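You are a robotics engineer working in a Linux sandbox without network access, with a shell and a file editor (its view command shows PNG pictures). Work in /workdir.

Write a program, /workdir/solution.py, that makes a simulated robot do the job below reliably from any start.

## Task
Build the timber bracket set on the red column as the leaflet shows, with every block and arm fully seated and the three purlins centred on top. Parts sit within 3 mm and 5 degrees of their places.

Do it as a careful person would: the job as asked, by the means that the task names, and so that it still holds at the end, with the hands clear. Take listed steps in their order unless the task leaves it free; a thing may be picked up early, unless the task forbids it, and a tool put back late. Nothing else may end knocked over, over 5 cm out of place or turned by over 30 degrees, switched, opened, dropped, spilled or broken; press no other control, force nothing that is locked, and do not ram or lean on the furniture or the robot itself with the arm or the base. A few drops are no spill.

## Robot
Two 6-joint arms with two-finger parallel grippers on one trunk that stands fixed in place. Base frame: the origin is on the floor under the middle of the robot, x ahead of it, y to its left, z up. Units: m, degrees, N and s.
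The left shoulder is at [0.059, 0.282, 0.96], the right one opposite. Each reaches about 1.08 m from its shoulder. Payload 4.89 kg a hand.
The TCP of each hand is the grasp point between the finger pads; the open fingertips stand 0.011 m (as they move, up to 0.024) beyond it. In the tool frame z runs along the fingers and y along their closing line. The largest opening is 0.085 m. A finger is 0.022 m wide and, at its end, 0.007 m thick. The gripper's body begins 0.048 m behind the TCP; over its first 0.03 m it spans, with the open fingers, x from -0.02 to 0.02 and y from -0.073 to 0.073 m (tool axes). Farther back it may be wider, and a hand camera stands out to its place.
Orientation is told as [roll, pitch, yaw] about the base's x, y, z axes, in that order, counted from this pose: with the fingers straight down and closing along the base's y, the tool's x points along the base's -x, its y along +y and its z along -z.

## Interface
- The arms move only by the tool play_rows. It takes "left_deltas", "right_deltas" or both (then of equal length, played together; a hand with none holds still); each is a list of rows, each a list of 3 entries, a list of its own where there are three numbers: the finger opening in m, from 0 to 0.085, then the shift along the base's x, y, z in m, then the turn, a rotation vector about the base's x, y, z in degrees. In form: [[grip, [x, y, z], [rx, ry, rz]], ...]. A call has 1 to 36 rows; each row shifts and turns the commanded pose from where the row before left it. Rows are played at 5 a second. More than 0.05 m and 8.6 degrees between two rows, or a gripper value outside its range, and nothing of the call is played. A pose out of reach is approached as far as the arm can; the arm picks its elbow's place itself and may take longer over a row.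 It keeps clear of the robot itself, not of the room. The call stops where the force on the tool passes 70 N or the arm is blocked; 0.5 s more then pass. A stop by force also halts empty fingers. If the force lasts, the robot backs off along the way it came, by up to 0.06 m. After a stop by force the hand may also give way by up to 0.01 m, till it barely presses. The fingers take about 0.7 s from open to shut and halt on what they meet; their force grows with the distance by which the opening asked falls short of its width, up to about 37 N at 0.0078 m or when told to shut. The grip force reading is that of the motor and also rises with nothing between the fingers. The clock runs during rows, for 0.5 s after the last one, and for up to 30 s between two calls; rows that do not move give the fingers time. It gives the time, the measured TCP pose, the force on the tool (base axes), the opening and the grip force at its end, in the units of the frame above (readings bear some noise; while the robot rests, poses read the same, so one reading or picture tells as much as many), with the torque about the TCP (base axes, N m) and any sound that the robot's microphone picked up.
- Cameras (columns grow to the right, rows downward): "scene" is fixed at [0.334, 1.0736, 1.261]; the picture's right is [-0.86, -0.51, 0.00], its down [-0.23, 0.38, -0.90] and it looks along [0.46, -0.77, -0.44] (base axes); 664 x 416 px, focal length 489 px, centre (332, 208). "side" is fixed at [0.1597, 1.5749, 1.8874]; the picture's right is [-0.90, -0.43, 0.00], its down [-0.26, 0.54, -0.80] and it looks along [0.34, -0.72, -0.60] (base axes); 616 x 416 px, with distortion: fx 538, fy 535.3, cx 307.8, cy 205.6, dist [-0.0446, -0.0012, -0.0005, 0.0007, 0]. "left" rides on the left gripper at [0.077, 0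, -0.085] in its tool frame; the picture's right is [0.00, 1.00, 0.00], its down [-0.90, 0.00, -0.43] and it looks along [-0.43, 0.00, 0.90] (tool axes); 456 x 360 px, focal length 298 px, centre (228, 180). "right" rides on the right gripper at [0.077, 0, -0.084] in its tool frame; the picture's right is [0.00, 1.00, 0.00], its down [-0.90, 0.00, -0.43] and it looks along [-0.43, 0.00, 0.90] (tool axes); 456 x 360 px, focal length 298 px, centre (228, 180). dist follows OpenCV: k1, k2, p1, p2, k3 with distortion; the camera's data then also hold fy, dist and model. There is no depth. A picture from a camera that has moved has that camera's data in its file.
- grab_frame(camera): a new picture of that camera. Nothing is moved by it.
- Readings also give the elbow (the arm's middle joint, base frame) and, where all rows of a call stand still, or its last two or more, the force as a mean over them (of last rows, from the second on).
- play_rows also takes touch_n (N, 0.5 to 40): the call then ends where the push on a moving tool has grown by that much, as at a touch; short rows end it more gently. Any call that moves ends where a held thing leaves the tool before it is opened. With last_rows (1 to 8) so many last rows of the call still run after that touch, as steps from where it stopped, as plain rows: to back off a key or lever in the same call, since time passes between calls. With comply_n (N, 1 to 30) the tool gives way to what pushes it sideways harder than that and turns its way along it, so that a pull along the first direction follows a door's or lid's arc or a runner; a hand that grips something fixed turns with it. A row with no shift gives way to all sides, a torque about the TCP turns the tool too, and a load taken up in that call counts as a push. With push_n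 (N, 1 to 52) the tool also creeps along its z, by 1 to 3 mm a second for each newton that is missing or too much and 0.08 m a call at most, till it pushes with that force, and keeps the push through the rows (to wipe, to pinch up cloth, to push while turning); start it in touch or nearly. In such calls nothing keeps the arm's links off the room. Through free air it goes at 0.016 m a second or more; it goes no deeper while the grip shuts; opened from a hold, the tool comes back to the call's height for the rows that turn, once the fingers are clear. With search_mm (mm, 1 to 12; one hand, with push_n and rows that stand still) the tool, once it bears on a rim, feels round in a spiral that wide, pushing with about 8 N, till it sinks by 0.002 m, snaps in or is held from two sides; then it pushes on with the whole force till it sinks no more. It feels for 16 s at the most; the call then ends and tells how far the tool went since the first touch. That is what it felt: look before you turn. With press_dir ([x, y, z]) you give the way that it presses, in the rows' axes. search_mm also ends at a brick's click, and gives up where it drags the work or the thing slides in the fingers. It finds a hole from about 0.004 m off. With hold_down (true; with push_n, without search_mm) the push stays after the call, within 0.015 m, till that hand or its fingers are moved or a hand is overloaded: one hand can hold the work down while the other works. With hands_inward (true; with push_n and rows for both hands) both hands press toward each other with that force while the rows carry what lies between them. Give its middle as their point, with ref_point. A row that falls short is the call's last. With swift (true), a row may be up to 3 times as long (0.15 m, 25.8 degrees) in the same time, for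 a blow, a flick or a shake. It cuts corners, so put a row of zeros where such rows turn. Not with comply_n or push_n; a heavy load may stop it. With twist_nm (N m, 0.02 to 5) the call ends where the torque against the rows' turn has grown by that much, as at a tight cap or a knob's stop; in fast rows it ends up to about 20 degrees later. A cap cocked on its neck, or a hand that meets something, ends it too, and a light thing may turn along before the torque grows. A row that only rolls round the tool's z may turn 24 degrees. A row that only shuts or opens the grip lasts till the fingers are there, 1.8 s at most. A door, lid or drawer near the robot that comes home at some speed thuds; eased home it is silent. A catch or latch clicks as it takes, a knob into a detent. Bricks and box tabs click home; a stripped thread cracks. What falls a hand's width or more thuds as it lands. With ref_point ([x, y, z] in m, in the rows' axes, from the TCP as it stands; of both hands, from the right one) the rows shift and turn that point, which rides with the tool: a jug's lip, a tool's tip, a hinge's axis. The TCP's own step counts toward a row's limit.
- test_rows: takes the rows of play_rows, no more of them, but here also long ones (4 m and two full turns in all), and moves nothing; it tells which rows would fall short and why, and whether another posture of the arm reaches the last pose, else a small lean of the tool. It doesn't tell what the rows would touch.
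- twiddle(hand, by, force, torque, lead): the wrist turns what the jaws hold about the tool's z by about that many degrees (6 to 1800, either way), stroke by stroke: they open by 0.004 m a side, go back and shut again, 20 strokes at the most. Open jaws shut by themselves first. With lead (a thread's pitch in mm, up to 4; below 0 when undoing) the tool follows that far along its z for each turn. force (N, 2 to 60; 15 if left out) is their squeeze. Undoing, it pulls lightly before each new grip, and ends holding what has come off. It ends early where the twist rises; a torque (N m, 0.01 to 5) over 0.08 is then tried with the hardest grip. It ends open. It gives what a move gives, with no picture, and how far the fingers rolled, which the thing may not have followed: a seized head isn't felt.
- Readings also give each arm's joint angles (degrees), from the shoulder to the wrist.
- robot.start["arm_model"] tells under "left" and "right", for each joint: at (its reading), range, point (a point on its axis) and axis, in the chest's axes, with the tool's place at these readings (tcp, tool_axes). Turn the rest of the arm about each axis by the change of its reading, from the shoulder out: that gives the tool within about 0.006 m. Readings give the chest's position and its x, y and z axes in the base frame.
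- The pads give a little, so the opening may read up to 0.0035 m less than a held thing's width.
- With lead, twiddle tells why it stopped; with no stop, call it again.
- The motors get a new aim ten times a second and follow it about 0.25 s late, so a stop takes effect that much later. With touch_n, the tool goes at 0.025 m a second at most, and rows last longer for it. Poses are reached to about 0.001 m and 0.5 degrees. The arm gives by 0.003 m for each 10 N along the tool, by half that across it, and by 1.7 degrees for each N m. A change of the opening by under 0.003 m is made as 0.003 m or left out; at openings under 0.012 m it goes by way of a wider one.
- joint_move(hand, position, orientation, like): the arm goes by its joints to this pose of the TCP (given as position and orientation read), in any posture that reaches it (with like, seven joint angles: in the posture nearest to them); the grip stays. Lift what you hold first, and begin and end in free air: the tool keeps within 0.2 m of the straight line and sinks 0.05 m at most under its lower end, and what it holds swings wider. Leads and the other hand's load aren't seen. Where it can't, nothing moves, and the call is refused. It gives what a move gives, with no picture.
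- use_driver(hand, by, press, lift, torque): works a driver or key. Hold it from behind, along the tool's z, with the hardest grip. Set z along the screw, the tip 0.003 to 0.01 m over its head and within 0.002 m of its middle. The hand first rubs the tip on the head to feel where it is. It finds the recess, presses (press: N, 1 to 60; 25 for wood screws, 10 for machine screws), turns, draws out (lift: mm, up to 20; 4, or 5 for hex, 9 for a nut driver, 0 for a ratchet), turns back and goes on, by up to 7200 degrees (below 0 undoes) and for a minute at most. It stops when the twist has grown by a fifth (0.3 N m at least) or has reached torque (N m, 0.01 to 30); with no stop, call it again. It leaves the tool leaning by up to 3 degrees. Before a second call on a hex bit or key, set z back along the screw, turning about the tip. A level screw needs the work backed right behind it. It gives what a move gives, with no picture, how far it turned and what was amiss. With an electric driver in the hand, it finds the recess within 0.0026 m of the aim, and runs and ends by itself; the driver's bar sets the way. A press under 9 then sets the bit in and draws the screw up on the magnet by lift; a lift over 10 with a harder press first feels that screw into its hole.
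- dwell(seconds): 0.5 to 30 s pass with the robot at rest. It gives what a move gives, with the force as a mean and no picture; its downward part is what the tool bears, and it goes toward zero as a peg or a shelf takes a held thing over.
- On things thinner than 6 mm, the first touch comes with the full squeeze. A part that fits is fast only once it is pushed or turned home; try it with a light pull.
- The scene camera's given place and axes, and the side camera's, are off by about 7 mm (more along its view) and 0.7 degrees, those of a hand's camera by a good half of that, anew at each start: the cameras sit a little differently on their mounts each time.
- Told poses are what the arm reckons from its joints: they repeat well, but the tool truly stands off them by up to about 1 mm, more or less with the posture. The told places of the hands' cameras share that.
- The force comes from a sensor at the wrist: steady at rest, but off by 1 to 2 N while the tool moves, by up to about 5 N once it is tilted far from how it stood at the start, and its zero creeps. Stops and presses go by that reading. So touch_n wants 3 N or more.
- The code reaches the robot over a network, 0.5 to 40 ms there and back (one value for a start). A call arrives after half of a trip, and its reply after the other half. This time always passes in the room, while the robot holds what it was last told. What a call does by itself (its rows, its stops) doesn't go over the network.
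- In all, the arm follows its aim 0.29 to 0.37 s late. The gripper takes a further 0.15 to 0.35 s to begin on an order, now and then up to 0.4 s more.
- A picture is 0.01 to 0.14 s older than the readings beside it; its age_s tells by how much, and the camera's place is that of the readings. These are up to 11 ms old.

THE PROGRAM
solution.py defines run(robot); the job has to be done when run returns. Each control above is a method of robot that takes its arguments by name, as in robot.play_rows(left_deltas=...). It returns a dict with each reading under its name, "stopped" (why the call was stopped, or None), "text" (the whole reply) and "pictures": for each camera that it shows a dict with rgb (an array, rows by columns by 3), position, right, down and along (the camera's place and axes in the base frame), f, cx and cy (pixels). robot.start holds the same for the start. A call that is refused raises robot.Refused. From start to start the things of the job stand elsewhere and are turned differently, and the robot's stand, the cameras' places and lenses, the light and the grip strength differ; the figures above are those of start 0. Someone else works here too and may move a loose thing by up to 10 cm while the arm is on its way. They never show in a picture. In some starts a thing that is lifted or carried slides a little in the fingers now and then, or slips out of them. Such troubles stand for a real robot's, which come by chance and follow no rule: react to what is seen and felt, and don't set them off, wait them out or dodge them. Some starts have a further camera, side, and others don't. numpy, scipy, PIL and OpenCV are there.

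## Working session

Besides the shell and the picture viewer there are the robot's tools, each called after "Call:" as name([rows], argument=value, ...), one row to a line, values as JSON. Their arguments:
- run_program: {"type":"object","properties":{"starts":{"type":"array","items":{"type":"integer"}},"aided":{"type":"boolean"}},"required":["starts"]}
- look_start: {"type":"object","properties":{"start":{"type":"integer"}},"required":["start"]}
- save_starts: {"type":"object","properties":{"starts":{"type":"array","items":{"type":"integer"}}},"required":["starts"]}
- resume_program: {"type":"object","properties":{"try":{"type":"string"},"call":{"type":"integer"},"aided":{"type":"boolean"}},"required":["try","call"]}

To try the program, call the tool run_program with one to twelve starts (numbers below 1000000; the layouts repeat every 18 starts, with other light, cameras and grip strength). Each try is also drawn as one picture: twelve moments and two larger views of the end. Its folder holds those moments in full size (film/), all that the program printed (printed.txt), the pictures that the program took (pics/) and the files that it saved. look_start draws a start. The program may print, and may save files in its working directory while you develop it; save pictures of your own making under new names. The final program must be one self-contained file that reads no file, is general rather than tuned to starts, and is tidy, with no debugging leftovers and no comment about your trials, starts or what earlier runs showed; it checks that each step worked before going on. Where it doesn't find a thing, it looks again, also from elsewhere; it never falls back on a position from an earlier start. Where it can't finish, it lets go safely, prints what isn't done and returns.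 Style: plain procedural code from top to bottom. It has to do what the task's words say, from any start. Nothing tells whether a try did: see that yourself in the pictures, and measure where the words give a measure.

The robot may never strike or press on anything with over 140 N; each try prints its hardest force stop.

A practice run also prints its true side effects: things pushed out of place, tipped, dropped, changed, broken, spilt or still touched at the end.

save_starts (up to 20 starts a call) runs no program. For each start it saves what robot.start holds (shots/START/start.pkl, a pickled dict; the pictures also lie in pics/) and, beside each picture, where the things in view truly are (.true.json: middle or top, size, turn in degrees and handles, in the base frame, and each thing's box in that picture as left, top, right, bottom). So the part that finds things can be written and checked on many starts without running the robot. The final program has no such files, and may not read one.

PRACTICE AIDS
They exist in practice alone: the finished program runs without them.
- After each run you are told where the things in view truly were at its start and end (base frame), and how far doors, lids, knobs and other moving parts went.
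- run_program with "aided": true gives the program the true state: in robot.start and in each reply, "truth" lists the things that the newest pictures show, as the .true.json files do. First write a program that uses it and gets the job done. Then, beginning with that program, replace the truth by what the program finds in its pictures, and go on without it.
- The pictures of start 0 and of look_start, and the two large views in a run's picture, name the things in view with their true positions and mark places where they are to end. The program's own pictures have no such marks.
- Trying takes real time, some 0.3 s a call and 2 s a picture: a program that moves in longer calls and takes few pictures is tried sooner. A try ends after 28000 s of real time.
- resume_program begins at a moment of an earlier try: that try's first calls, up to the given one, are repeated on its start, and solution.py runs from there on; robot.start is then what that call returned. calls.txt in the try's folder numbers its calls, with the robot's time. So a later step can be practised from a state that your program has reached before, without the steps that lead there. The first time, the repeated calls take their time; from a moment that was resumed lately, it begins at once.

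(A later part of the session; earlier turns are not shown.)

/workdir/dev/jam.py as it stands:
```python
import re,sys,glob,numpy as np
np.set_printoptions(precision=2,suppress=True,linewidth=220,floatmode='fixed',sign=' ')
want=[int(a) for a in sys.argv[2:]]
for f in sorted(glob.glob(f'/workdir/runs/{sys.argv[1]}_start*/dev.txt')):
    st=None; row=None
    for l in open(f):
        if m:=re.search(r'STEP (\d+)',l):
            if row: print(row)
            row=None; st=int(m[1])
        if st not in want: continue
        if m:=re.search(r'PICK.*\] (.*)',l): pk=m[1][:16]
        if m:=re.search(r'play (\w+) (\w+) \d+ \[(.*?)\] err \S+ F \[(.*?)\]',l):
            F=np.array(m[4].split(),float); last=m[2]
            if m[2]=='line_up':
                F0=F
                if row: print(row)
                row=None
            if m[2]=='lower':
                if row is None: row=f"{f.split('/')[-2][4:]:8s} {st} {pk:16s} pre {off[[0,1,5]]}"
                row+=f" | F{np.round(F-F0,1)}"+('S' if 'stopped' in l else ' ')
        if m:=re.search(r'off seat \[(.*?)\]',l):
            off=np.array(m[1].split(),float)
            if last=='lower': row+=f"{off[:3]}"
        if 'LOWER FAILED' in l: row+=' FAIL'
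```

View /workdir/dev/a.png

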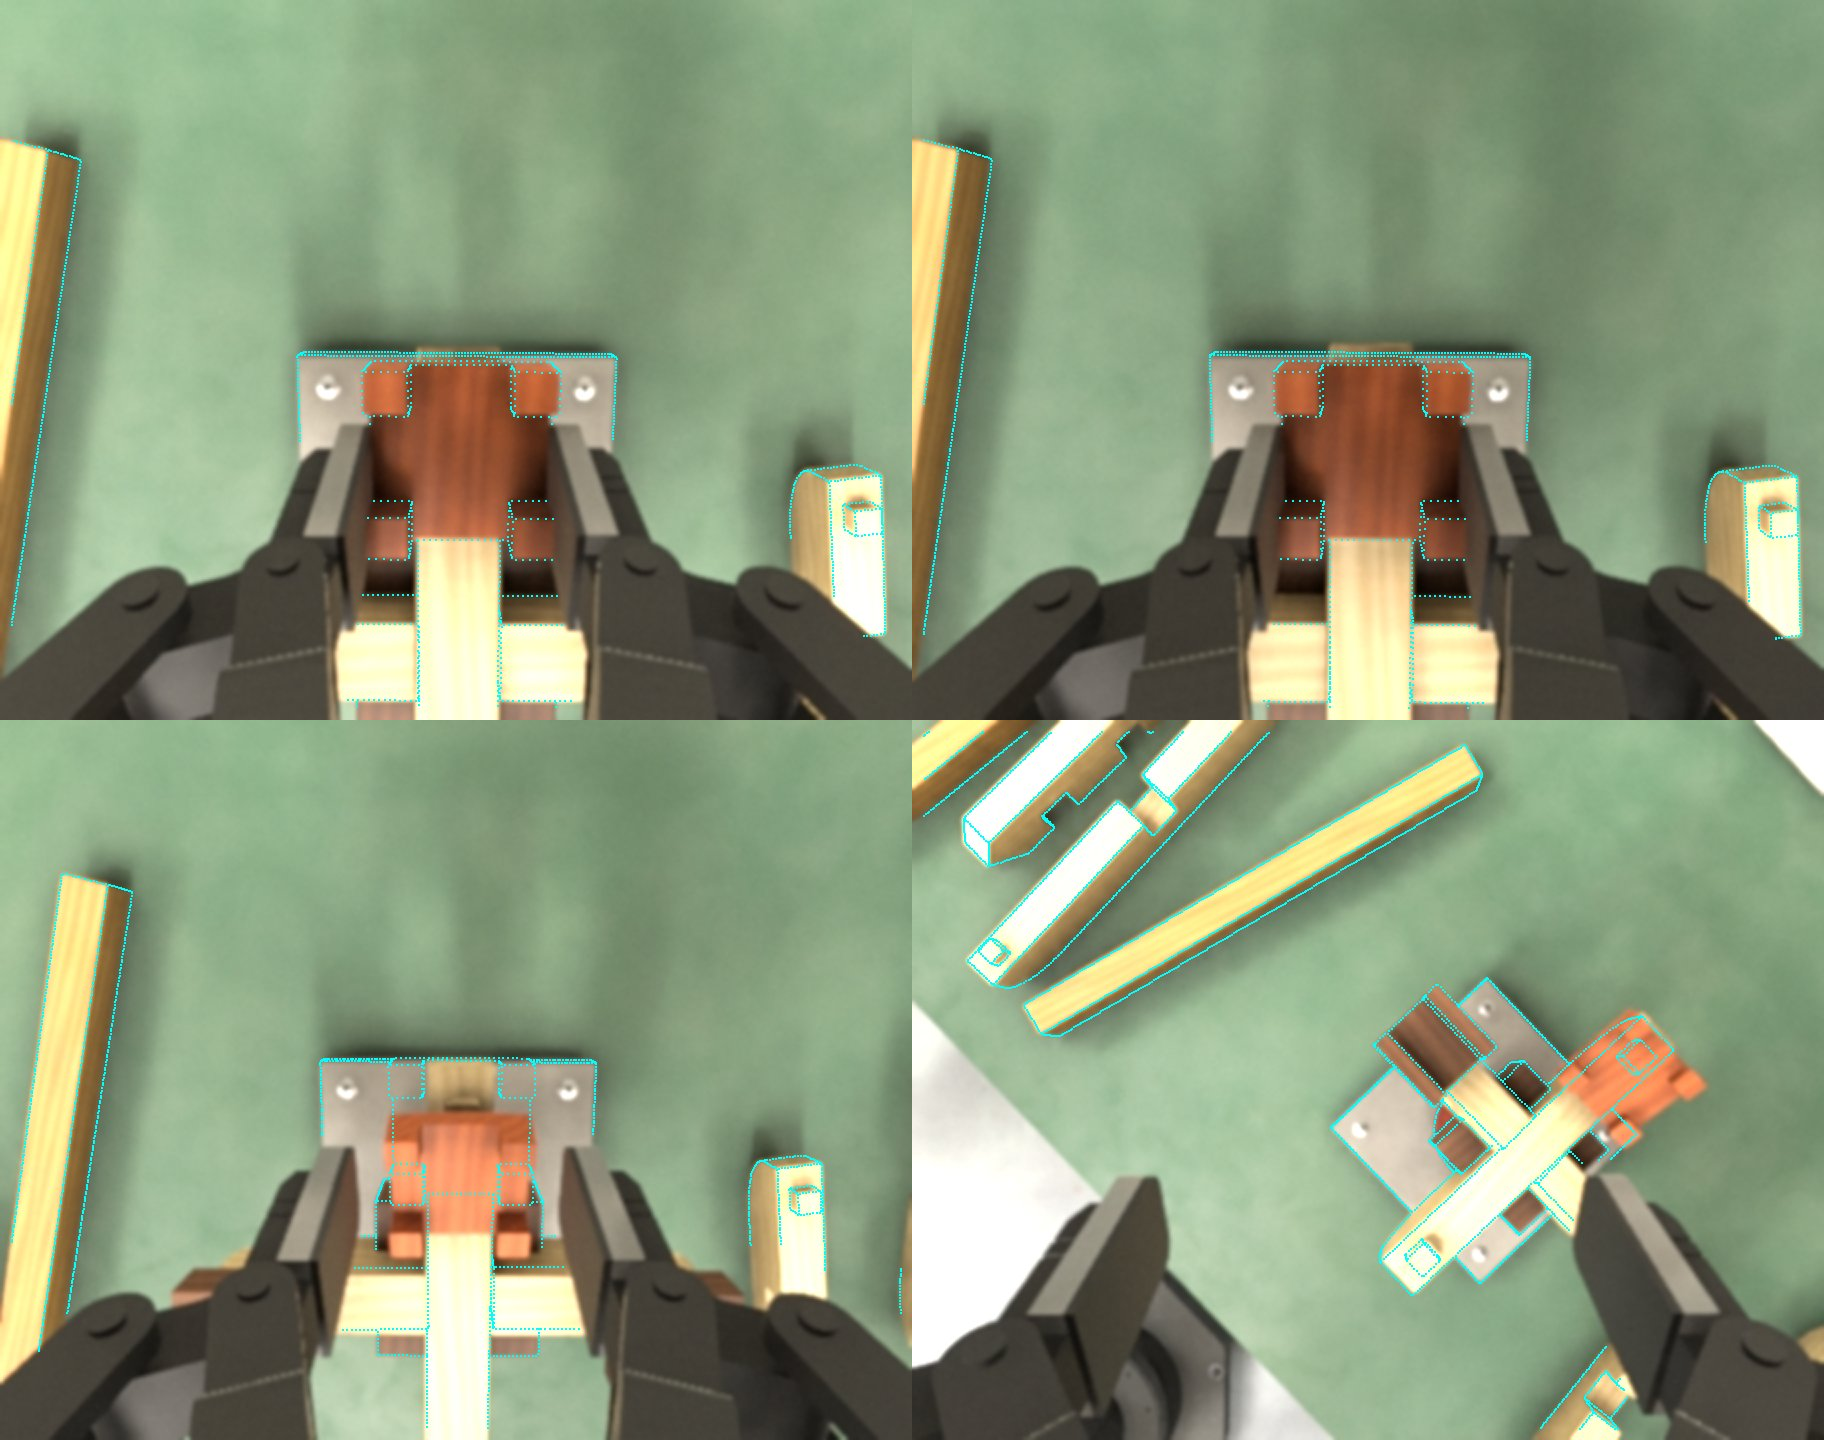

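```bash
cd /workdir; for s in 0 1 2 3 4 5 6 7 9 10 11; do echo "== $s"; grep -B1 -E "TROUBLE" runs/015_start$s/dev.txt | grep -v "^--" | cut -c1-130; grep -E "SEARCH|PICK (move|set)" runs/015_start$s/dev.txt | cut -c1-140; done
```

```text
== 0
[344 506] play left insert 1 [882.3 170.4 925.8] err 0.7 F [1.5 0.6 0.2] w 38.0 
[344 506] TROUBLE the cross slotted block does not go in
[444 630] play left insert 1 [881.5 169.9 926.5] err 0.4 F [1.8 0.2 0.4] w 38.0 
[444 630] TROUBLE the cross slotted block does not go in
[47 89] PICK move_aside bearing block [932.86 105.46 739.73] left t-12 o0 h10 c2.6 open 50
[69 138] SEARCH bearing block loose [660.83  19.89 739.54] [0. 0. 1.] was [660.    20.   739.73]
[359 533] SEARCH cross slotted block loose [660.1  290.04 739.93] [0. 0. 1.] was [660. 290. 740.]
[459 657] SEARCH cross slotted block loose [660.36 289.31 739.94] [0. 0. 1.] was [660.   290.   740.02]
[582 801] PICK move_aside short arm [980.74  14.63 739.9 ] right t30 o24 h17 c5.6 open 36
[604 845] SEARCH short arm loose [720.57 -10.   739.86] [0. 0. 1.] was [720.  -10.  739.9]
[604 845] SEARCH bearing block lost [ 769.94 -334.14  739.86] [0. 0. 1.] was [ 769.99 -334.14  739.91]
[634 895] SEARCH bearing block loose [ 769.77 -333.73  739.84] [0. 0. 1.] was [ 769.94 -334.14  739.86]
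[876 1240] PICK move_aside bearing block [ 888.01 -320.76  739.76] right t18 o-4 h11 c0.1 open 50
[897 1279] SEARCH bearing block loose [719.68 -70.47 739.77] [0. 0. 1.] was [720.   -70.   739.76]
== 1
[546 831] play right bring 24 [ 802.9 -267.2  890.5] err 337.0 F [ 1.  -1.6  0. ] w 0.0 stopped in row 5 (right hand): the held th
[546 831] TROUBLE the right arm was stopped: stopped in row 5 (right hand): the held thing left the tool; the commanded pose is no
[546 831] TROUBLE a bearing block slipped out of the fingers
[694 1044] play left bring 18 [765.5 218.3 946.6] err 200.9 F [-0.2  0.5 -0.3] w 0.0 stopped in row 9 (left hand): the held thing 
[694 1044] TROUBLE the left arm was stopped: stopped in row 9 (left hand): the held thing left the tool; the commanded pose is now
[694 1044] TROUBLE a short purlin slipped out of the fingers
[221 352] PICK move_aside cross slotted block [943.39  -4.42 739.48] right t30 o4 h9 c6.6 open 54
[242 394] SEARCH cross slotted block loose [ 690.84 -130.04  739.47] [0. 0. 1.] was [ 690.   -130.    739.48]
[554 844] SEARCH bearing block loose [ 804.34 -297.76  739.28] [0. 0. 1.] was [ 800.28 -268.92  858.48]
[702 1055] SEARCH short purlin loose [759.31 283.45 739.27] [0. 0. 1.] was [760.57 213.84 917.17]
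== 2
[142 246] play left pick 1 [906.7  91.  818.1] err 0.2 F [-0.9  0.3  0. ] w 50.4 
[142 246] TROUBLE the fingers missed a bearing block
[151 263] SEARCH bearing block loose [906.67  89.76 738.88] [0. 0. 1.] was [906.46  89.91 739.15]
== 3
[127 214] play right pick 1 [646.  153.4 819. ] err 0.7 F [-0.1 -0.6 -1.1] w 0.0 stopped in row 4 (right hand): the held thing lef
[127 214] TROUBLE a crossing arm slipped out of the fingers
[329 489] play left insert 1 [832.4 170.2 926.3] err 0.5 F [-0.4 -0.1  0.8] w 38.1 
[329 489] TROUBLE the cross slotted block does not go in
[692 1005]      bearing b loose sup 0.02 size 155 surp  12.2 [ 1.69  1.67  0.02  0.   -0.    0.14]
[692 1005] TROUBLE a bearing block is not where it was
[136 230] SEARCH crossing arm loose [655.35 109.77 739.8 ] [0. 0. 1.] was [655.8  102.34 781.79]
[344 516] SEARCH cross slotted block loose [629.81 289.79 739.98] [0. 0. 1.] was [630.   290.   739.95]
[701 1021] SEARCH bearing block loose [ 827.66 -168.78  739.9 ] [0. 0. 1.] was [ 801.43 -254.64  739.89]
== 4
[196 309] PICK move_aside short arm [1004.68   76.15  739.74] left t30 o14 h17 c6.1 open 36
[220 366] SEARCH short arm loose [690.4  -40.33 739.64] [0. 0. 1.] was [690.   -40.   739.74]
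[451 682] PICK move_aside bearing block [ 933.78 -112.45  739.7 ] right t24 o-4 h12 c2.8 open 50
[475 737] SEARCH bearing block loose [749.74 -69.97 739.68] [0. 0. 1.] was [750.  -70.  739.7]
[597 927] PICK move_aside bearing block [ 731.35 -262.24  739.65] right t18 o-4 h11 c0.1 open 50
[619 970] SEARCH bearing block loose [658.89 -71.08 739.66] [0. 0. 1.] was [660.   -70.   739.65]
== 5
[49 100]      cap block loose sup 0.05 size 359 surp   2.9 [-0.07  0.35 -0.02  0.   -0.   -0.62]
[49 100] TROUBLE a cap block is not where it was
[457 743] play right bring 44 [756.2 -71.8 976.8] err 163.0 F [-0.4  0.8 -0.4] w 0.0 stopped in row 36 (right hand): the held thin
[457 743] TROUBLE the right arm was stopped: stopped in row 36 (right hand): the held thing left the tool; the commanded pose is n
[457 743] TROUBLE a bearing block slipped out of the fingers
[733 1168] play left pick 1 [827.6 362.1 810.8] err 0.3 F [ 0.6 -0.1  0.7] w 0.0 stopped in row 4 (left hand): the held thing left
[733 1168] TROUBLE a long purlin slipped out of the fingers
[58 116] SEARCH cap block loose [908.23 653.78 739.48] [0. 0. 1.] was [827.14 607.33 739.49]
[345 547] PICK move_aside long arm [876.74 193.53 739.7 ] left t24 o60 h16 c4.9 open 36
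[368 610] SEARCH long arm loose [660.07 -10.74 739.68] [0. 0. 1.] was [660.  -10.  739.7]
[449 718] PICK move_aside bearing block [ 927.23 -115.55  739.7 ] right t18 o-4 h11 c0.6 open 50
[466 760] SEARCH bearing block loose [756.79 -72.59 739.68] [0. 0. 1.] was [758.94 -72.47 944.6 ]
[741 1181] SEARCH long purlin loose [821.4  361.7  739.67] [0. 0. 1.] was [820.67 363.12 781.36]
== 6
[320 462] PICK move_aside short arm [ 961.25 -210.06  740.58] right t18 o14 h11 c3.5 open 85
[342 509] SEARCH short arm loose [ 749.62 -130.72  740.56] [0. 0. 1.] was [ 750.   -130.    740.58]
[446 660] PICK move_aside bearing block [953.61 -90.7  740.49] right t18 o0 h11 c3.5 open 50
[469 711] SEARCH bearing block loose [ 749.86 -130.7   740.5 ] [0. 0. 1.] was [ 750.   -130.    740.49]
== 7
[398 617] PICK move_aside bearing block [ 820.21 -177.54  739.79] right t18 o-4 h11 c0.6 open 50
[420 662] SEARCH bearing block loose [660.   -69.8  739.75] [0. 0. 1.] was [660.   -70.   739.79]
[468 740] PICK move_aside bearing block [ 968.25 -220.12  739.73] right t0 o0 h7 c6.2 open 50
[490 781] SEARCH bearing block loose [749.19 -99.9  739.8 ] [0. 0. 1.] was [ 750.   -100.    739.73]
== 9
[54 114] play left bring 27 [771.   62.5 871.7] err 1.3 F [-0.7  0.1  0.1] w 0.0 
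[54 114] TROUBLE a cap block slipped out of the fingers
[292 427] play right insert 1 [721.   60.1 918.7] err 0.9 F [ 0.5  0.1 -1.9] w 20.1 
[292 427] TROUBLE the crossing arm does not go in
[383 574] play right bring 10 [779.8 -11.5 970.7] err 44.4 F [0.8 0.5 0.1] w 0.0 stopped in row 6 (right hand): the held thing lef
[383 574] TROUBLE the right arm was stopped: stopped in row 6 (right hand): the held thing left the tool; the commanded pose is no
[383 574] TROUBLE a bearing block slipped out of the fingers
[711 1012] play left insert 1 [730.4  59.7 965. ] err 0.2 F [ 0.5  1.3 -0.2] w 20.1 
[711 1012] TROUBLE the beam does not go in
[63 130] SEARCH cap block lost [771.12  61.13 842.93] [-0.  0.  1.] was [771.12  61.13 842.94]
[93 180] SEARCH cap block loose [894.6  436.37 740.18] [0. 0. 1.] was [771.12  61.13 842.93]
[308 459] SEARCH crossing arm loose [ 811.56 -130.75  740.22] [0. 0. 1.] was [ 810.   -130.    740.25]
[391 583] SEARCH bearing block loose [828.2  -34.65 739.94] [0. 0. 1.] was [779.99  -9.56 937.54]
[727 1045] SEARCH beam loose [ 716.87 -135.22  740.02] [0. 0. 1.] was [ 720. -130.  740.]
== 10
[611 963] play right pick 1 [ 999.8 -277.7  810.1] err 0.2 F [ 1.8  0.3 -1.8] w 0.0 stopped in row 4 (right hand): the held thing 
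[611 963] TROUBLE a bearing block slipped out of the fingers
[683 1058]      bearing b built sup 0.69 size 188 surp   0.3 [ 0.18 -0.05  0.32 -0.66 -0.18  0.16]
[683 1058] TROUBLE the bearing block did not stay in its seat
[47 90] SEARCH bearing block loose [ 623.44 -130.49  739.03] [0. 0. 1.] was [ 618.49 -146.67  739.13]
[454 685] PICK move_aside bearing block [850.5  -83.35 739.69] right t-6 o0 h9 c2.9 open 50
[477 743] SEARCH bearing block loose [629.63 -69.81 739.56] [0. 0. 1.] was [630.   -70.   739.69]
[619 972] SEARCH bearing block loose [1003.39 -272.43  739.58] [0. 0. 1.] was [1003.66 -271.51  781.79]
== 11
```

```bash
cd /workdir; for s in 0 1 2 3 4 5 6 7 9 10 11; do echo "== $s"; grep -E "END .*purlin" runs/015_start$s/dev.txt | cut -c1-100; done; grep -h RELOCATE runs/015_start{0,1,2,3,4,5,6,7,9,10,11}/dev.txt | cut -c1-130
```

```text
== 0
[1092 1560] END short purlin [ 0.09 -0.64 -0.31  0.12 -0.06  0.03]
[1092 1560] END short purlin [-0.17 -0.54 -0.19  0.06 -0.89  0.42]
[1092 1560] END long purlin [-0.45  0.25 -0.21  0.   -0.08  0.16]
== 1
[829 1246] END short purlin [ 0.27 -0.33 -0.64 -0.13 -0.6  -0.19]
[829 1246] END short purlin [ 0.59  0.09 -0.04  0.02 -0.95 -0.01]
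[829 1246] END long purlin [-0.25 -0.58 -0.22 -0.06 -0.64 -0.04]
== 2
[696 1091] END short purlin [ 0.21 -0.99 -0.29  0.04 -0.89 -0.01]
[696 1091] END short purlin [-0.44 -0.67 -0.62  0.08  0.02  0.83]
[696 1091] END long purlin [-0.13 -0.19 -0.25 -0.05 -0.17  0.03]
== 3
[939 1361] END short purlin [ 0.56 -1.   -0.63  0.18 -0.38 -0.02]
[939 1361] END short purlin [ 0.71 -0.25 -0.01 -0.05 -0.64 -0.27]
[939 1361] END long purlin [-0.03  0.39 -0.29 -0.02 -1.13 -0.44]
== 4
[807 1247] END short purlin [ 0.56 -1.25 -0.28  0.02 -0.37  0.1 ]
[807 1247] END short purlin [ 0.54 -0.33 -0.23  0.01 -0.9   0.15]
[807 1247] END long purlin [-0.68  0.5  -0.21  0.02 -0.09 -0.13]
== 5
[778 1241] END short purlin [ 0.53 -0.2  -0.1  -0.02 -0.65  0.17]
[778 1241] END short purlin [ 0.01 -1.23 -0.34 -0.2  -0.71  1.09]
[778 1241] END long purlin [ 0.33  0.88 -0.26 -0.17 -1.27  0.34]
== 6
[758 1143] END short purlin [ 0.31  0.33  0.06  0.08 -0.86  0.39]
[758 1143] END short purlin [-0.1  -0.26 -0.18  0.07 -0.13  0.66]
[758 1143] END long purlin [ 0.01  0.06 -0.11  0.   -0.14 -0.08]
== 7
[717 1126] END short purlin [ 0.41  0.78 -0.17  0.02 -0.76  0.13]
[717 1126] END short purlin [-0.15 -0.17 -0.54  0.15 -0.2   0.15]
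[717 1126] END long purlin [ 0.18  0.82 -0.21 -0.01 -0.16  0.29]
== 9
[1110 1579] END short purlin [ 0.22 -0.66 -0.67  0.   -0.1  -0.16]
[1110 1579] END short purlin [ 0.38 -0.33 -0.3   0.02 -0.74 -0.21]
[1110 1579] END long purlin [ 1.25 -0.42 -0.42 -0.12 -1.03 -0.51]
== 10
[813 1252] END short purlin [-0.5  -1.42 -0.5  -0.03 -0.22 -0.19]
[813 1252] END short purlin [ 0.14 -0.07 -0.05 -0.04 -1.05  0.17]
[813 1252] END long purlin [ 0.46 -1.37 -0.09 -0.1  -1.17 -0.12]
== 11
[660 1017] END short purlin [ 0.36  0.06 -0.11  0.08 -1.03  0.58]
[660 1017] END short purlin [ 0.32 -0.41 -0.06 -0.01 -0.61  0.23]
[660 1017] END long purlin [-0.16  1.06 -0.06 -0.02 -1.1  -0.  ]
[694 982] RELOCATE cross slotted block built sup 0.69 [ 1.29 -0.27 -0.22 -0.68 -2.15 -0.05]
[947 1350] RELOCATE bearing block built sup 0.57 [-0.13 -1.89  0.87  0.06  0.1   0.37]
[1003 1437] RELOCATE bearing block built sup 0.52 [-0.78  0.35  0.64 -2.05  6.19 -2.4 ]
[519 794] RELOCATE bearing block held sup 0.51 [-9.2   0.04 -5.47  0.01 -3.38 -0.02]
[764 1148] RELOCATE beam built sup 0.36 [ 0.27 -2.09  0.63  2.38  0.12 -0.04]
[764 1148] RELOCATE bearing block built sup 0.66 [ 0.97 -2.66  1.36  2.47 -0.68  0.23]
[770 1155] RELOCATE beam built sup 0.53 [ 0.12  4.15 -0.68  0.32  0.28 -0.09]
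[222 387] RELOCATE cross slotted block held sup 0.74 [ 0.86 -0.03 -0.64  0.05  0.9  -0.05]
[400 651] RELOCATE short arm built sup 0.60 [-1.05  0.24 -0.79  0.01 -0.65 -0.52]
[414 689] RELOCATE bearing block held sup 0.78 [-5.55  0.05  0.59 -0.04 -3.45  0.09]
[422 698] RELOCATE bearing block held sup 0.83 [ 0.39 -0.05 -0.52 -0.03 -0.2  -0.13]
[490 791] RELOCATE bearing block built sup 0.64 [ 1.09  2.61 -0.29  1.15 -0.79  1.62]
[167 276] RELOCATE crossing arm held sup 0.82 [-0.64 -0.    0.7   0.02 -0.24  0.03]
[428 617] RELOCATE cross slotted block built sup 0.50 [-2.55 -0.46 -1.4  -0.44 -0.35 -0.22]
[428 617] RELOCATE bearing block built sup 0.67 [-1.55  0.24 -1.26  1.12 -2.16 -0.45]
[627 904] RELOCATE bearing block built sup 0.66 [ 0.14 -2.19  0.22 -1.08  0.51 -0.2 ]
[660 966] RELOCATE bearing block held sup 0.75 [-5.41  0.06  4.97 -0.08 -0.61  0.19]
[662 968] RELOCATE bearing block held sup 0.75 [ 0.04 -0.06  0.18  0.09  0.64 -0.43]
[684 992] RELOCATE bearing block built sup 0.54 [-0.33  0.57  5.11  4.54 -0.52  0.22]
[844 1241] RELOCATE bearing block built sup 0.53 [ 1.92 -0.36 -1.18  0.16 -1.4  -0.64]
[674 1057] RELOCATE bearing block built sup 0.59 [ 0.41 -1.4  -0.82  1.87 -0.27 -0.01]
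[747 1155] RELOCATE bearing block built sup 0.56 [ 1.81 -0.86 -1.14 -1.88 -2.61 -1.29]
[67 139] RELOCATE cap block held sup 0.56 [-1.57  0.14  3.92 -0.02  1.07  0.24]
[341 542] RELOCATE cross slotted block built sup 0.70 [ 1.76  0.9  -0.66  1.45 -2.33  0.57]
[550 902] RELOCATE bearing block built sup 0.56 [ 2.11  1.93 -0.79 -0.51  0.34  1.88]
[640 1043] RELOCATE bearing block built sup 0.65 [-0.01 -1.81 -1.08  0.67 -0.35 -0.75]
[618 946] RELOCATE bearing block built sup 0.69 [ 0.22 -4.64 -1.8  -0.47 -0.31 -0.1 ]
[663 1014] RELOCATE bearing block built sup 0.55 [-2.03  0.25 -0.99  1.71  3.37 -1.5 ]
[574 862] RELOCATE beam held sup 0.63 [-0.61 -0.02  7.83  0.02 -6.33 -0.11]
[845 1202] RELOCATE bearing block held sup 0.82 [-0.79 -0.04  2.74  0.07  2.74 -0.06]
[1047 1492] RELOCATE bearing block built sup 0.57 [ 2.52  1.12 -1.46  0.59 -2.33  0.61]
[683 1058] RELOCATE bearing block built sup 0.39 [ -0.34   7.31   3.79 -13.58   0.44  -0.25]
[692 1078] RELOCATE bearing block held sup 0.75 [ 2.04 -0.05  0.78 -0.06  8.62  0.01]
```

```bash
cd /workdir; grep -B32 "did not stay" runs/015_start10/dev.txt | cut -c1-150; grep -B8 "fingers missed" runs/015_start2/dev.txt | cut -c1-250
```

```text
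[667 1041]    held [-0.85  0.39 -0.14] -0.1 off seat [-0.31  0.48  9.97  0.42 -0.01  0.02] sag 2.69
[668 1043] play right line_up 3 [768.9 -57.6 940.3] err 0.9 F [ 1.7 -0.7  0.6] w 34.0 
[669 1043] look 267 line_up sway [0.6  0.69 0.29 0.07 0.13 0.09]
[669 1043]      bearing b held  sup 0.87 size 131 surp   0.8 [ 0.03  0.19 -0.33  0.22 -0.03 -0.02]
[669 1043]    held [-0.88  0.42 -0.16] -0.2 off seat [ 0.42 -0.23 10.16  0.13  0.17 -0.03] sag 2.71
[670 1045] play right line_up 3 [768.6 -56.8 939.9] err 0.6 F [ 1.  -0.7  1.1] w 34.0 
[671 1045] look 268 line_up sway [0.77 0.68 0.28 0.05 0.12 0.09]
[671 1045]      bearing b held  sup 0.87 size 131 surp   0.3 [ 0.02  0.12 -0.21  0.15 -0.03  0.  ]
[671 1045]    held [-0.9   0.44 -0.18] -0.2 off seat [ 0.32  0.48  9.74 -0.07  0.14  0.18] sag 2.74
[672 1047] play right line_up 3 [768.2 -57.5 940.3] err 0.4 F [ 0.7 -0.6  0.6] w 34.0 
[673 1047] look 269 line_up sway [0.74 0.88 0.26 0.04 0.12 0.11]
[673 1047]      bearing b held  sup 0.86 size 131 surp   0.1 [ 0.02  0.07 -0.11  0.1  -0.04 -0.01]
[673 1047]    held [-0.91  0.44 -0.19] -0.2 off seat [ 0.06  0.05 10.1   0.03 -0.16 -0.11] sag 2.50
[674 1049] play right lower 1 [768.1 -57.3 934.9] err 0.2 F [ 1.  -1.4  2.9] w 34.0 
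[675 1049] look 270 lower sway [0.8  0.8  0.35 0.02 0.11 0.09]
[675 1049]      bearing b held  sup 0.84 size 131 surp   0.3 [ 0.01  0.11 -0.19  0.14 -0.04 -0.02]
[675 1049]    held [-0.92  0.45 -0.2 ] -0.2 off seat [ 0.1   0.4   4.78  0.02 -0.18 -0.1 ] sag 2.33
[676 1052] play right lower 1 [768.4 -58.  931.2] err 0.5 F [ 0.6 -1.2  3.6] w 34.0 
[677 1052] look 271 lower sway [0.51 0.87 0.38 0.02 0.14 0.11]
[677 1052]      bearing b held  sup 0.87 size 132 surp   0.3 [ 0.01  0.08 -0.13  0.1  -0.04 -0.04]
[677 1052]    held [-0.93  0.46 -0.21] -0.2 off seat [ 0.1  -0.07  1.11  0.02 -0.17 -0.12] sag 2.03
[678 1053] play right square_up 1 [768.7 -57.3 930.4] err 0.7 F [ 0.8 -0.8  2.4] w 34.0 
[679 1053] look 272 square_up sway [0.57 0.91 0.58 0.04 0.13 0.12]
[679 1053]      bearing b held  sup 0.89 size 132 surp   0.4 [ 0.02  0.12 -0.21  0.15 -0.02 -0.03]
[679 1053]      bearing b built sup 0.68 size  43 surp   0.8 [-0.19  0.02 -0.31  0.07 -0.07 -0.49]
[679 1053]    held [-0.94  0.46 -0.22] -0.2 off seat [ 0.22  0.32  0.52 -0.45  0.09  0.33] sag 1.86
[680 1055] play right let_go 1 [769.2 -57.6 930. ] err 0.5 F [ 1.  -0.1  1.1] w 41.2 
[681 1057] play right let_go 1 [769.2 -57.3 951.2] err 0.3 F [ 1.4 -0.7  0.8] w 41.2 
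[682 1058] play right let_go 1 [769.  -57.4 972.3] err 0.2 F [ 0.8 -0.4  1.2] w 41.2 
[683 1058] RELOCATE bearing block built sup 0.39 [ -0.34   7.31   3.79 -13.58   0.44  -0.25]
[683 1058] look 273 insert sway [ 0.81  0.84 -0.08 -0.03  0.07  0.11]
[683 1058]      bearing b built sup 0.69 size 188 surp   0.3 [ 0.18 -0.05  0.32 -0.66 -0.18  0.16]
[683 1058] TROUBLE the bearing block did not stay in its seat
[135 225] PICK advance bearing block [906.42  89.88 739.14] left t12 o-4 h10 c1.7 open 50
[136 233] play right make_way_for 27 [ 479.7 -478.6 1059.7] err 1.4 F [0.4 0.5 0.1] w 85.2 
[137 239] play left pick 25 [904.3  89.5 812.8] err 1.6 F [-1.2  0.   0.6] w 50.4 
[138 239] look 57 pick sway [ 0.27 -0.69 -0.87 -0.12 -0.23  0.07]
[139 240] play left pick 1 [906.6  90.3 807.7] err 0.9 F [-0.7  0.1  0.8] w 50.4 
[140 243] play left pick 1 [906.4  91.1 775.9] err 4.1 F [-0.4 -0.5  1.3] w 50.4 stopped in row 3 (left hand): the force on the tool changed by as much as was asked; the commanded pose now lies on the row's line, as far along as the tool got
[141 244] play left pick 1 [906.5  91.1 776.1] err 0.2 F [-0.3 -0.2  0.8] w 50.4 
[142 246] play left pick 1 [906.7  91.  818.1] err 0.2 F [-0.9  0.3  0. ] w 50.4 
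[142 246] TROUBLE the fingers missed a bearing block
```

```bash
cd /workdir; python3 dev/jam.py 015 13 14 15 16 | grep start10 | cut -c1-200; awk '/STEP 15 /{p=1} /STEP 17 /{p=0} p' runs/015_start10/dev.txt | grep -E "STEP|held \[|lower|square|let_go|built" | cut -c1-150 | head -70
```

```text
start10  13 right t30 o0 h9  pre [ 0.05 -0.01 -0.25] | F[-0.40 -0.40  0.50] [ 0.14 -0.05  4.16] | F[-0.60 -0.30  0.60] [-0.05  0.07  1.18]
start10  14 left t18 o-4 h11 pre [-0.04 -0.04  0.10] | F[ 0.20  0.40  0.60] [-0.13  0.11  4.65] | F[-0.20  1.00  1.40] [ 0.26  0.77  1.18]
start10  15 right t30 o-4 h9 pre [-0.11 -0.02  0.05] | F[-0.30  1.50  1.80] [-0.02 -0.01  5.41] | F[ 0.80  2.80  3.10] [-0.03  0.22  1.48]
start10  16 right t18 o-4 h1 pre [ 0.06  0.05 -0.11] | F[ 0.30 -0.80  2.30] [ 0.10  0.40  4.78] | F[-0.10 -0.60  3.00] [ 0.10 -0.07  1.11]
start10  16 left t18 o-4 h11 pre [ 0.11  0.05 -0.18] | F[ 0.60 -0.10  0.40] [ 0.19  0.18  4.88] | F[ 0.50 -0.20  0.30] [ 0.21  0.73  0.31]
[604 947] STEP 15 ('bearing block', 0, 120, 158, 90, 7)
[619 972] STEP 15 ('bearing block', 0, 120, 158, 90, 7)
[627 991]    held [ 0.25 -0.23 -0.02] -0.0 off seat [ 1.07  1.22 40.63  0.12  0.21  0.49] sag 0.26
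[629 993]    held [ 0.27 -0.29 -0.08] -0.1 off seat [-0.16 -0.3  10.56 -0.26 -0.39  0.13] sag 0.23
[631 995]    held [ 0.28 -0.31 -0.1 ] -0.1 off seat [-0.43 -0.1   9.98  0.19  0.04  0.17] sag 0.24
[633 997]    held [ 0.28 -0.32 -0.12] -0.1 off seat [ 0.14  0.35  9.7  -0.21  0.26 -0.16] sag 0.24
[635 999]    held [ 0.29 -0.33 -0.13] -0.1 off seat [-0.02  0.17 10.18 -0.12 -0.2   0.03] sag 0.23
[637 1001]    held [ 0.3  -0.35 -0.14] -0.1 off seat [-0.11 -0.02 10.2   0.17  0.13  0.05] sag 0.24
[638 1003] play right lower 1 [767.9 172.3 930.4] err 0.7 F [2.2 1.3 0.8] w 34.0 
[639 1003] look 255 lower sway [ 0.77  0.53  0.49  0.01  0.08 -0.04]
[639 1003]    held [ 0.31 -0.37 -0.14] -0.1 off seat [-0.02 -0.01  5.41  0.27  0.1   0.06] sag 0.19
[640 1005] play right lower 1 [767.9 172.7 926.3] err 0.7 F [3.3 2.6 2.1] w 34.0 
[641 1005] look 256 lower sway [ 0.85  0.56  0.68  0.03  0.09 -0.05]
[641 1005]      bearing b built sup 0.99 size  45 surp  28.5 [ 0.2   0.55 -0.71 -1.64 -0.01  0.07]
[641 1005]    held [ 0.31 -0.38 -0.15] -0.1 off seat [-0.03  0.22  1.48 -0.01 -0.1   0.21] sag 0.15
[642 1006] play right square_up 1 [769.  172.8 924.1] err 1.5 F [ 2.3  0.1 -0.2] w 34.0 
[643 1006] look 257 square_up sway [ 1.    0.51  0.58  0.    0.09 -0.02]
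[643 1006]      bearing b built sup 0.99 size  60 surp  16.1 [ 0.04 -0.62  0.64  0.88  0.46 -0.41]
[643 1006]    held [ 0.32 -0.39 -0.14] -0.1 off seat [ 0.25  0.78 -0.82 -0.04 -0.12  0.04] sag 0.32
[644 1008] play right let_go 1 [769.  172.6 924. ] err 0.2 F [ 2.5 -0.1 -1.5] w 41.2 
[645 1010] play right let_go 1 [769.5 172.5 945.3] err 0.5 F [ 2.  -0.9 -2.3] w 41.2 
[646 1011] play right let_go 1 [769.3 172.2 965.7] err 0.6 F [ 2.1 -1.3 -2. ] w 41.2 
[647 1011] STEP 16 ('bearing block', 0, -120, 158, 90, 7)
[655 1029]    held [-0.62  0.23  0.07] 0.1 off seat [ 0.82 -0.17 40.45  0.32  0.21  0.09] sag 0.01
[657 1031]      long arm  built sup 0.99 size  84 surp  54.2 [-0.01 -0.56 -0.61 -2.15  0.2   0.05]
[657 1031]    held [-0.71  0.31  0.02] 0.0 off seat [ 0.14 -1.34  9.67 -0.1  -0.09 -0.09] sag 3.99
[659 1033]    held [-0.75  0.33 -0.03] -0.0 off seat [ 0.2  -0.07  9.7   0.05 -0.2  -0.06] sag 3.87
[661 1035]    held [-0.78  0.35 -0.06] -0.1 off seat [-0.76 -0.1   9.7   0.07  0.36 -0.04] sag 3.68
[663 1037]    held [-0.8   0.35 -0.08] -0.1 off seat [ 0.1   0.4   9.92 -0.12 -0.08 -0.01] sag 3.34
[665 1039]    held [-0.83  0.37 -0.11] -0.1 off seat [-0.23  0.09  9.92 -0.   -0.22 -0.  ] sag 2.83
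[667 1041]    held [-0.85  0.39 -0.14] -0.1 off seat [-0.31  0.48  9.97  0.42 -0.01  0.02] sag 2.69
[669 1043]    held [-0.88  0.42 -0.16] -0.2 off seat [ 0.42 -0.23 10.16  0.13  0.17 -0.03] sag 2.71
[671 1045]    held [-0.9   0.44 -0.18] -0.2 off seat [ 0.32  0.48  9.74 -0.07  0.14  0.18] sag 2.74
[673 1047]    held [-0.91  0.44 -0.19] -0.2 off seat [ 0.06  0.05 10.1   0.03 -0.16 -0.11] sag 2.50
[674 1049] play right lower 1 [768.1 -57.3 934.9] err 0.2 F [ 1.  -1.4  2.9] w 34.0 
[675 1049] look 270 lower sway [0.8  0.8  0.35 0.02 0.11 0.09]
[675 1049]    held [-0.92  0.45 -0.2 ] -0.2 off seat [ 0.1   0.4   4.78  0.02 -0.18 -0.1 ] sag 2.33
[676 1052] play right lower 1 [768.4 -58.  931.2] err 0.5 F [ 0.6 -1.2  3.6] w 34.0 
[677 1052] look 271 lower sway [0.51 0.87 0.38 0.02 0.14 0.11]
[677 1052]    held [-0.93  0.46 -0.21] -0.2 off seat [ 0.1  -0.07  1.11  0.02 -0.17 -0.12] sag 2.03
[678 1053] play right square_up 1 [768.7 -57.3 930.4] err 0.7 F [ 0.8 -0.8  2.4] w 34.0 
[679 1053] look 272 square_up sway [0.57 0.91 0.58 0.04 0.13 0.12]
[679 1053]      bearing b built sup 0.68 size  43 surp   0.8 [-0.19  0.02 -0.31  0.07 -0.07 -0.49]
[679 1053]    held [-0.94  0.46 -0.22] -0.2 off seat [ 0.22  0.32  0.52 -0.45  0.09  0.33] sag 1.86
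[680 1055] play right let_go 1 [769.2 -57.6 930. ] err 0.5 F [ 1.  -0.1  1.1] w 41.2 
[681 1057] play right let_go 1 [769.2 -57.3 951.2] err 0.3 F [ 1.4 -0.7  0.8] w 41.2 
[682 1058] play right let_go 1 [769.  -57.4 972.3] err 0.2 F [ 0.8 -0.4  1.2] w 41.2 
[683 1058] RELOCATE bearing block built sup 0.39 [ -0.34   7.31   3.79 -13.58   0.44  -0.25]
[683 1058]      bearing b built sup 0.69 size 188 surp   0.3 [ 0.18 -0.05  0.32 -0.66 -0.18  0.16]
[683 1058] STEP 16 ('bearing block', 0, -120, 158, 90, 7)
[692 1078]    held [2.07 1.1  8.54] 8.5 off seat [-0.83 -2.62 39.74 -8.69 -0.09  0.32] sag 0.78
[694 1080]    held [2.02 1.18 8.59] 8.6 off seat [-0.27  0.07  9.77 -0.1   0.4  -0.14] sag 0.80
[696 1082]    held [2.06 1.14 8.75] 8.8 off seat [ 0.15  0.42  9.99 -0.04 -0.46 -0.07] sag 0.83
[698 1084]    held [2.02 1.18 8.65] 8.7 off seat [-0.37 -0.66 10.14 -0.05  0.15 -0.16] sag 0.82
[700 1086]    held [2.  1.2 8.6] 8.6 off seat [-0.07  0.2  10.08 -0.01  0.05 -0.09] sag 0.77
[702 1088]    held [2.18 0.21 9.07] 9.1 off seat [ 0.11  0.05 10.7  -0.39 -0.06 -0.18] sag 0.78
[703 1091] play left lower 1 [770.  -59.2 934.9] err 0.5 F [ 1.2 -1.1  0.9] w 34.0 
[704 1091] look 281 lower sway [-0.38 -0.26 -0.31 -0.05  0.04  0.09]
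[704 1091]    held [2.16 0.25 9.1 ] 9.1 off seat [ 0.19  0.18  4.88 -0.45 -0.08 -0.1 ] sag 0.66
[705 1093] play left lower 1 [770.  -59.2 930.4] err 0.4 F [ 1.1 -1.2  0.8] w 34.0 
[706 1093] look 282 lower sway [-0.3  -0.22 -0.2  -0.05  0.04  0.1 ]
[706 1093]    held [2.   0.41 9.08] 9.1 off seat [ 0.21  0.73  0.31  0.18 -0.11  0.31] sag 0.63
[707 1095] play left let_go 1 [770.  -59.2 930.4] err 0.0 F [ 1.1 -1.3  1. ] w 41.2 
[708 1097] play left let_go 1 [769.9 -59.1 951.9] err 0.5 F [ 1.2 -1.2  0.3] w 41.2 
[709 1098] play left let_go 1 [769.7 -59.5 972.1] err 0.8 F [ 1.  -0.9  0.9] w 41.2 
```

```bash
cd /workdir/runs/015_start8; sed -n 909,928p dev.txt | cut -c1-150; grep -n "look 19[0-9]" dev.txt | cut -c1-60;  python3 -c "
import cv2,numpy as np
ims=[cv2.resize(cv2.imread('ov/%03d.jpg'%k),None,fx=.8,fy=.8) for k in (191,192,193,194)]
cv2.imwrite('/workdir/dev/a.png',np.vstack([np.hstack(ims[:2]),np.hstack(ims[2:])]))"
```

```text
[435 650] play right let_go 1 [630.9 152.6 778.4] err 0.1 F [1.7 0.2 0.9] w 45.1 
[436 652] play right let_go 1 [631.  152.5 799.2] err 0.2 F [ 1.4  0.  -0.2] w 45.1 
[437 654] play right let_go 1 [631.1 152.6 820.4] err 0.2 F [0.9 0.1 0.7] w 45.1 
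[438 658] play right make_way_for 17 [ 480.4 -479.1 1060.2] err 0.9 F [-0.9 -0.2 -0.6] w 85.1 
[439 663] play left sweep 17 [519.8 100.9 996.6] err 0.5 F [-0.1  1.2 -1.4] w 85.1 
[441 666] play left sweep 5 [515.9 236.2 996.4] err 0.3 F [-0.2  0.7 -2.1] w 85.1 
[443 668] play left sweep 5 [655.1 234.2 995.6] err 0.5 F [-0.1  0.9 -1.6] w 85.1 
[445 670] play left sweep 5 [657.5  98.5 995.8] err 0.3 F [-0.2  0.8 -1.4] w 85.1 
[446 670] SEARCH cross slotted block loose [631.04 154.65 740.01] [0. 0. 1.] was [630.   150.15 752.25]
[446 670] SEARCH cross slotted block loose [630.91 198.71 740.01] [0. 0. 1.] was [830.12   9.87 854.11]
[446 670] STEP 5 ('cross slotted block', 62, 0, 114, 0, 7)
[446 670] PICK advance cross slotted block [631.04 154.65 740.01] left t18 o4 h7 c1.7 open 54
[447 675] play left pick 8 [631.2 165.2 810.2] err 0.4 F [-1.   1.3 -0.5] w 54.4 
[448 675] look 196 pick sway [ 0.08  0.5  -0.55  0.02  0.02 -0.09]
[448 675]      column    fixed sup 0.72 size 111 surp   0.6 [ 0.49 -0.43  0.29 -0.02 -0.03  0.01]
[449 676] play left pick 1 [631.4 165.3 804.1] err 0.5 F [-1.1  0.8 -0.2] w 54.4 
[450 679] play left pick 1 [630.2 164.8 768. ] err 0.7 F [-1.4  0.9 -0.4] w 54.4 
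[451 681] play left grip 1 [630.2 164.8 768.1] err 0.1 F [-1.4  1.1 -0.2] w 38.1 
[452 682] play left pick 1 [630.4 164.1 810.1] err 0.7 F [-1.   1.  -1.3] w 38.1 
[453 687] play left bring 13 [831.2  20.1 921.6] err 0.5 F [-1.2  1.  -0.7] w 38.1 
895:[430 635] look 190 line_up sway [-0.1  -0.56  0.08  0.01
903:[432 644] look 191 set_down sway [-0.45 -0.93  0.19  0.0
922:[448 675] look 196 pick sway [ 0.08  0.5  -0.55  0.02  0
930:[454 687] look 197 insert sway [-0.13  0.43 -0.05  0.04 
938:[456 690] look 198 line_up sway [ 0.01  0.23 -0.1   0.03
945:[458 692] look 199 line_up sway [-0.    0.21 -0.11  0.01
```

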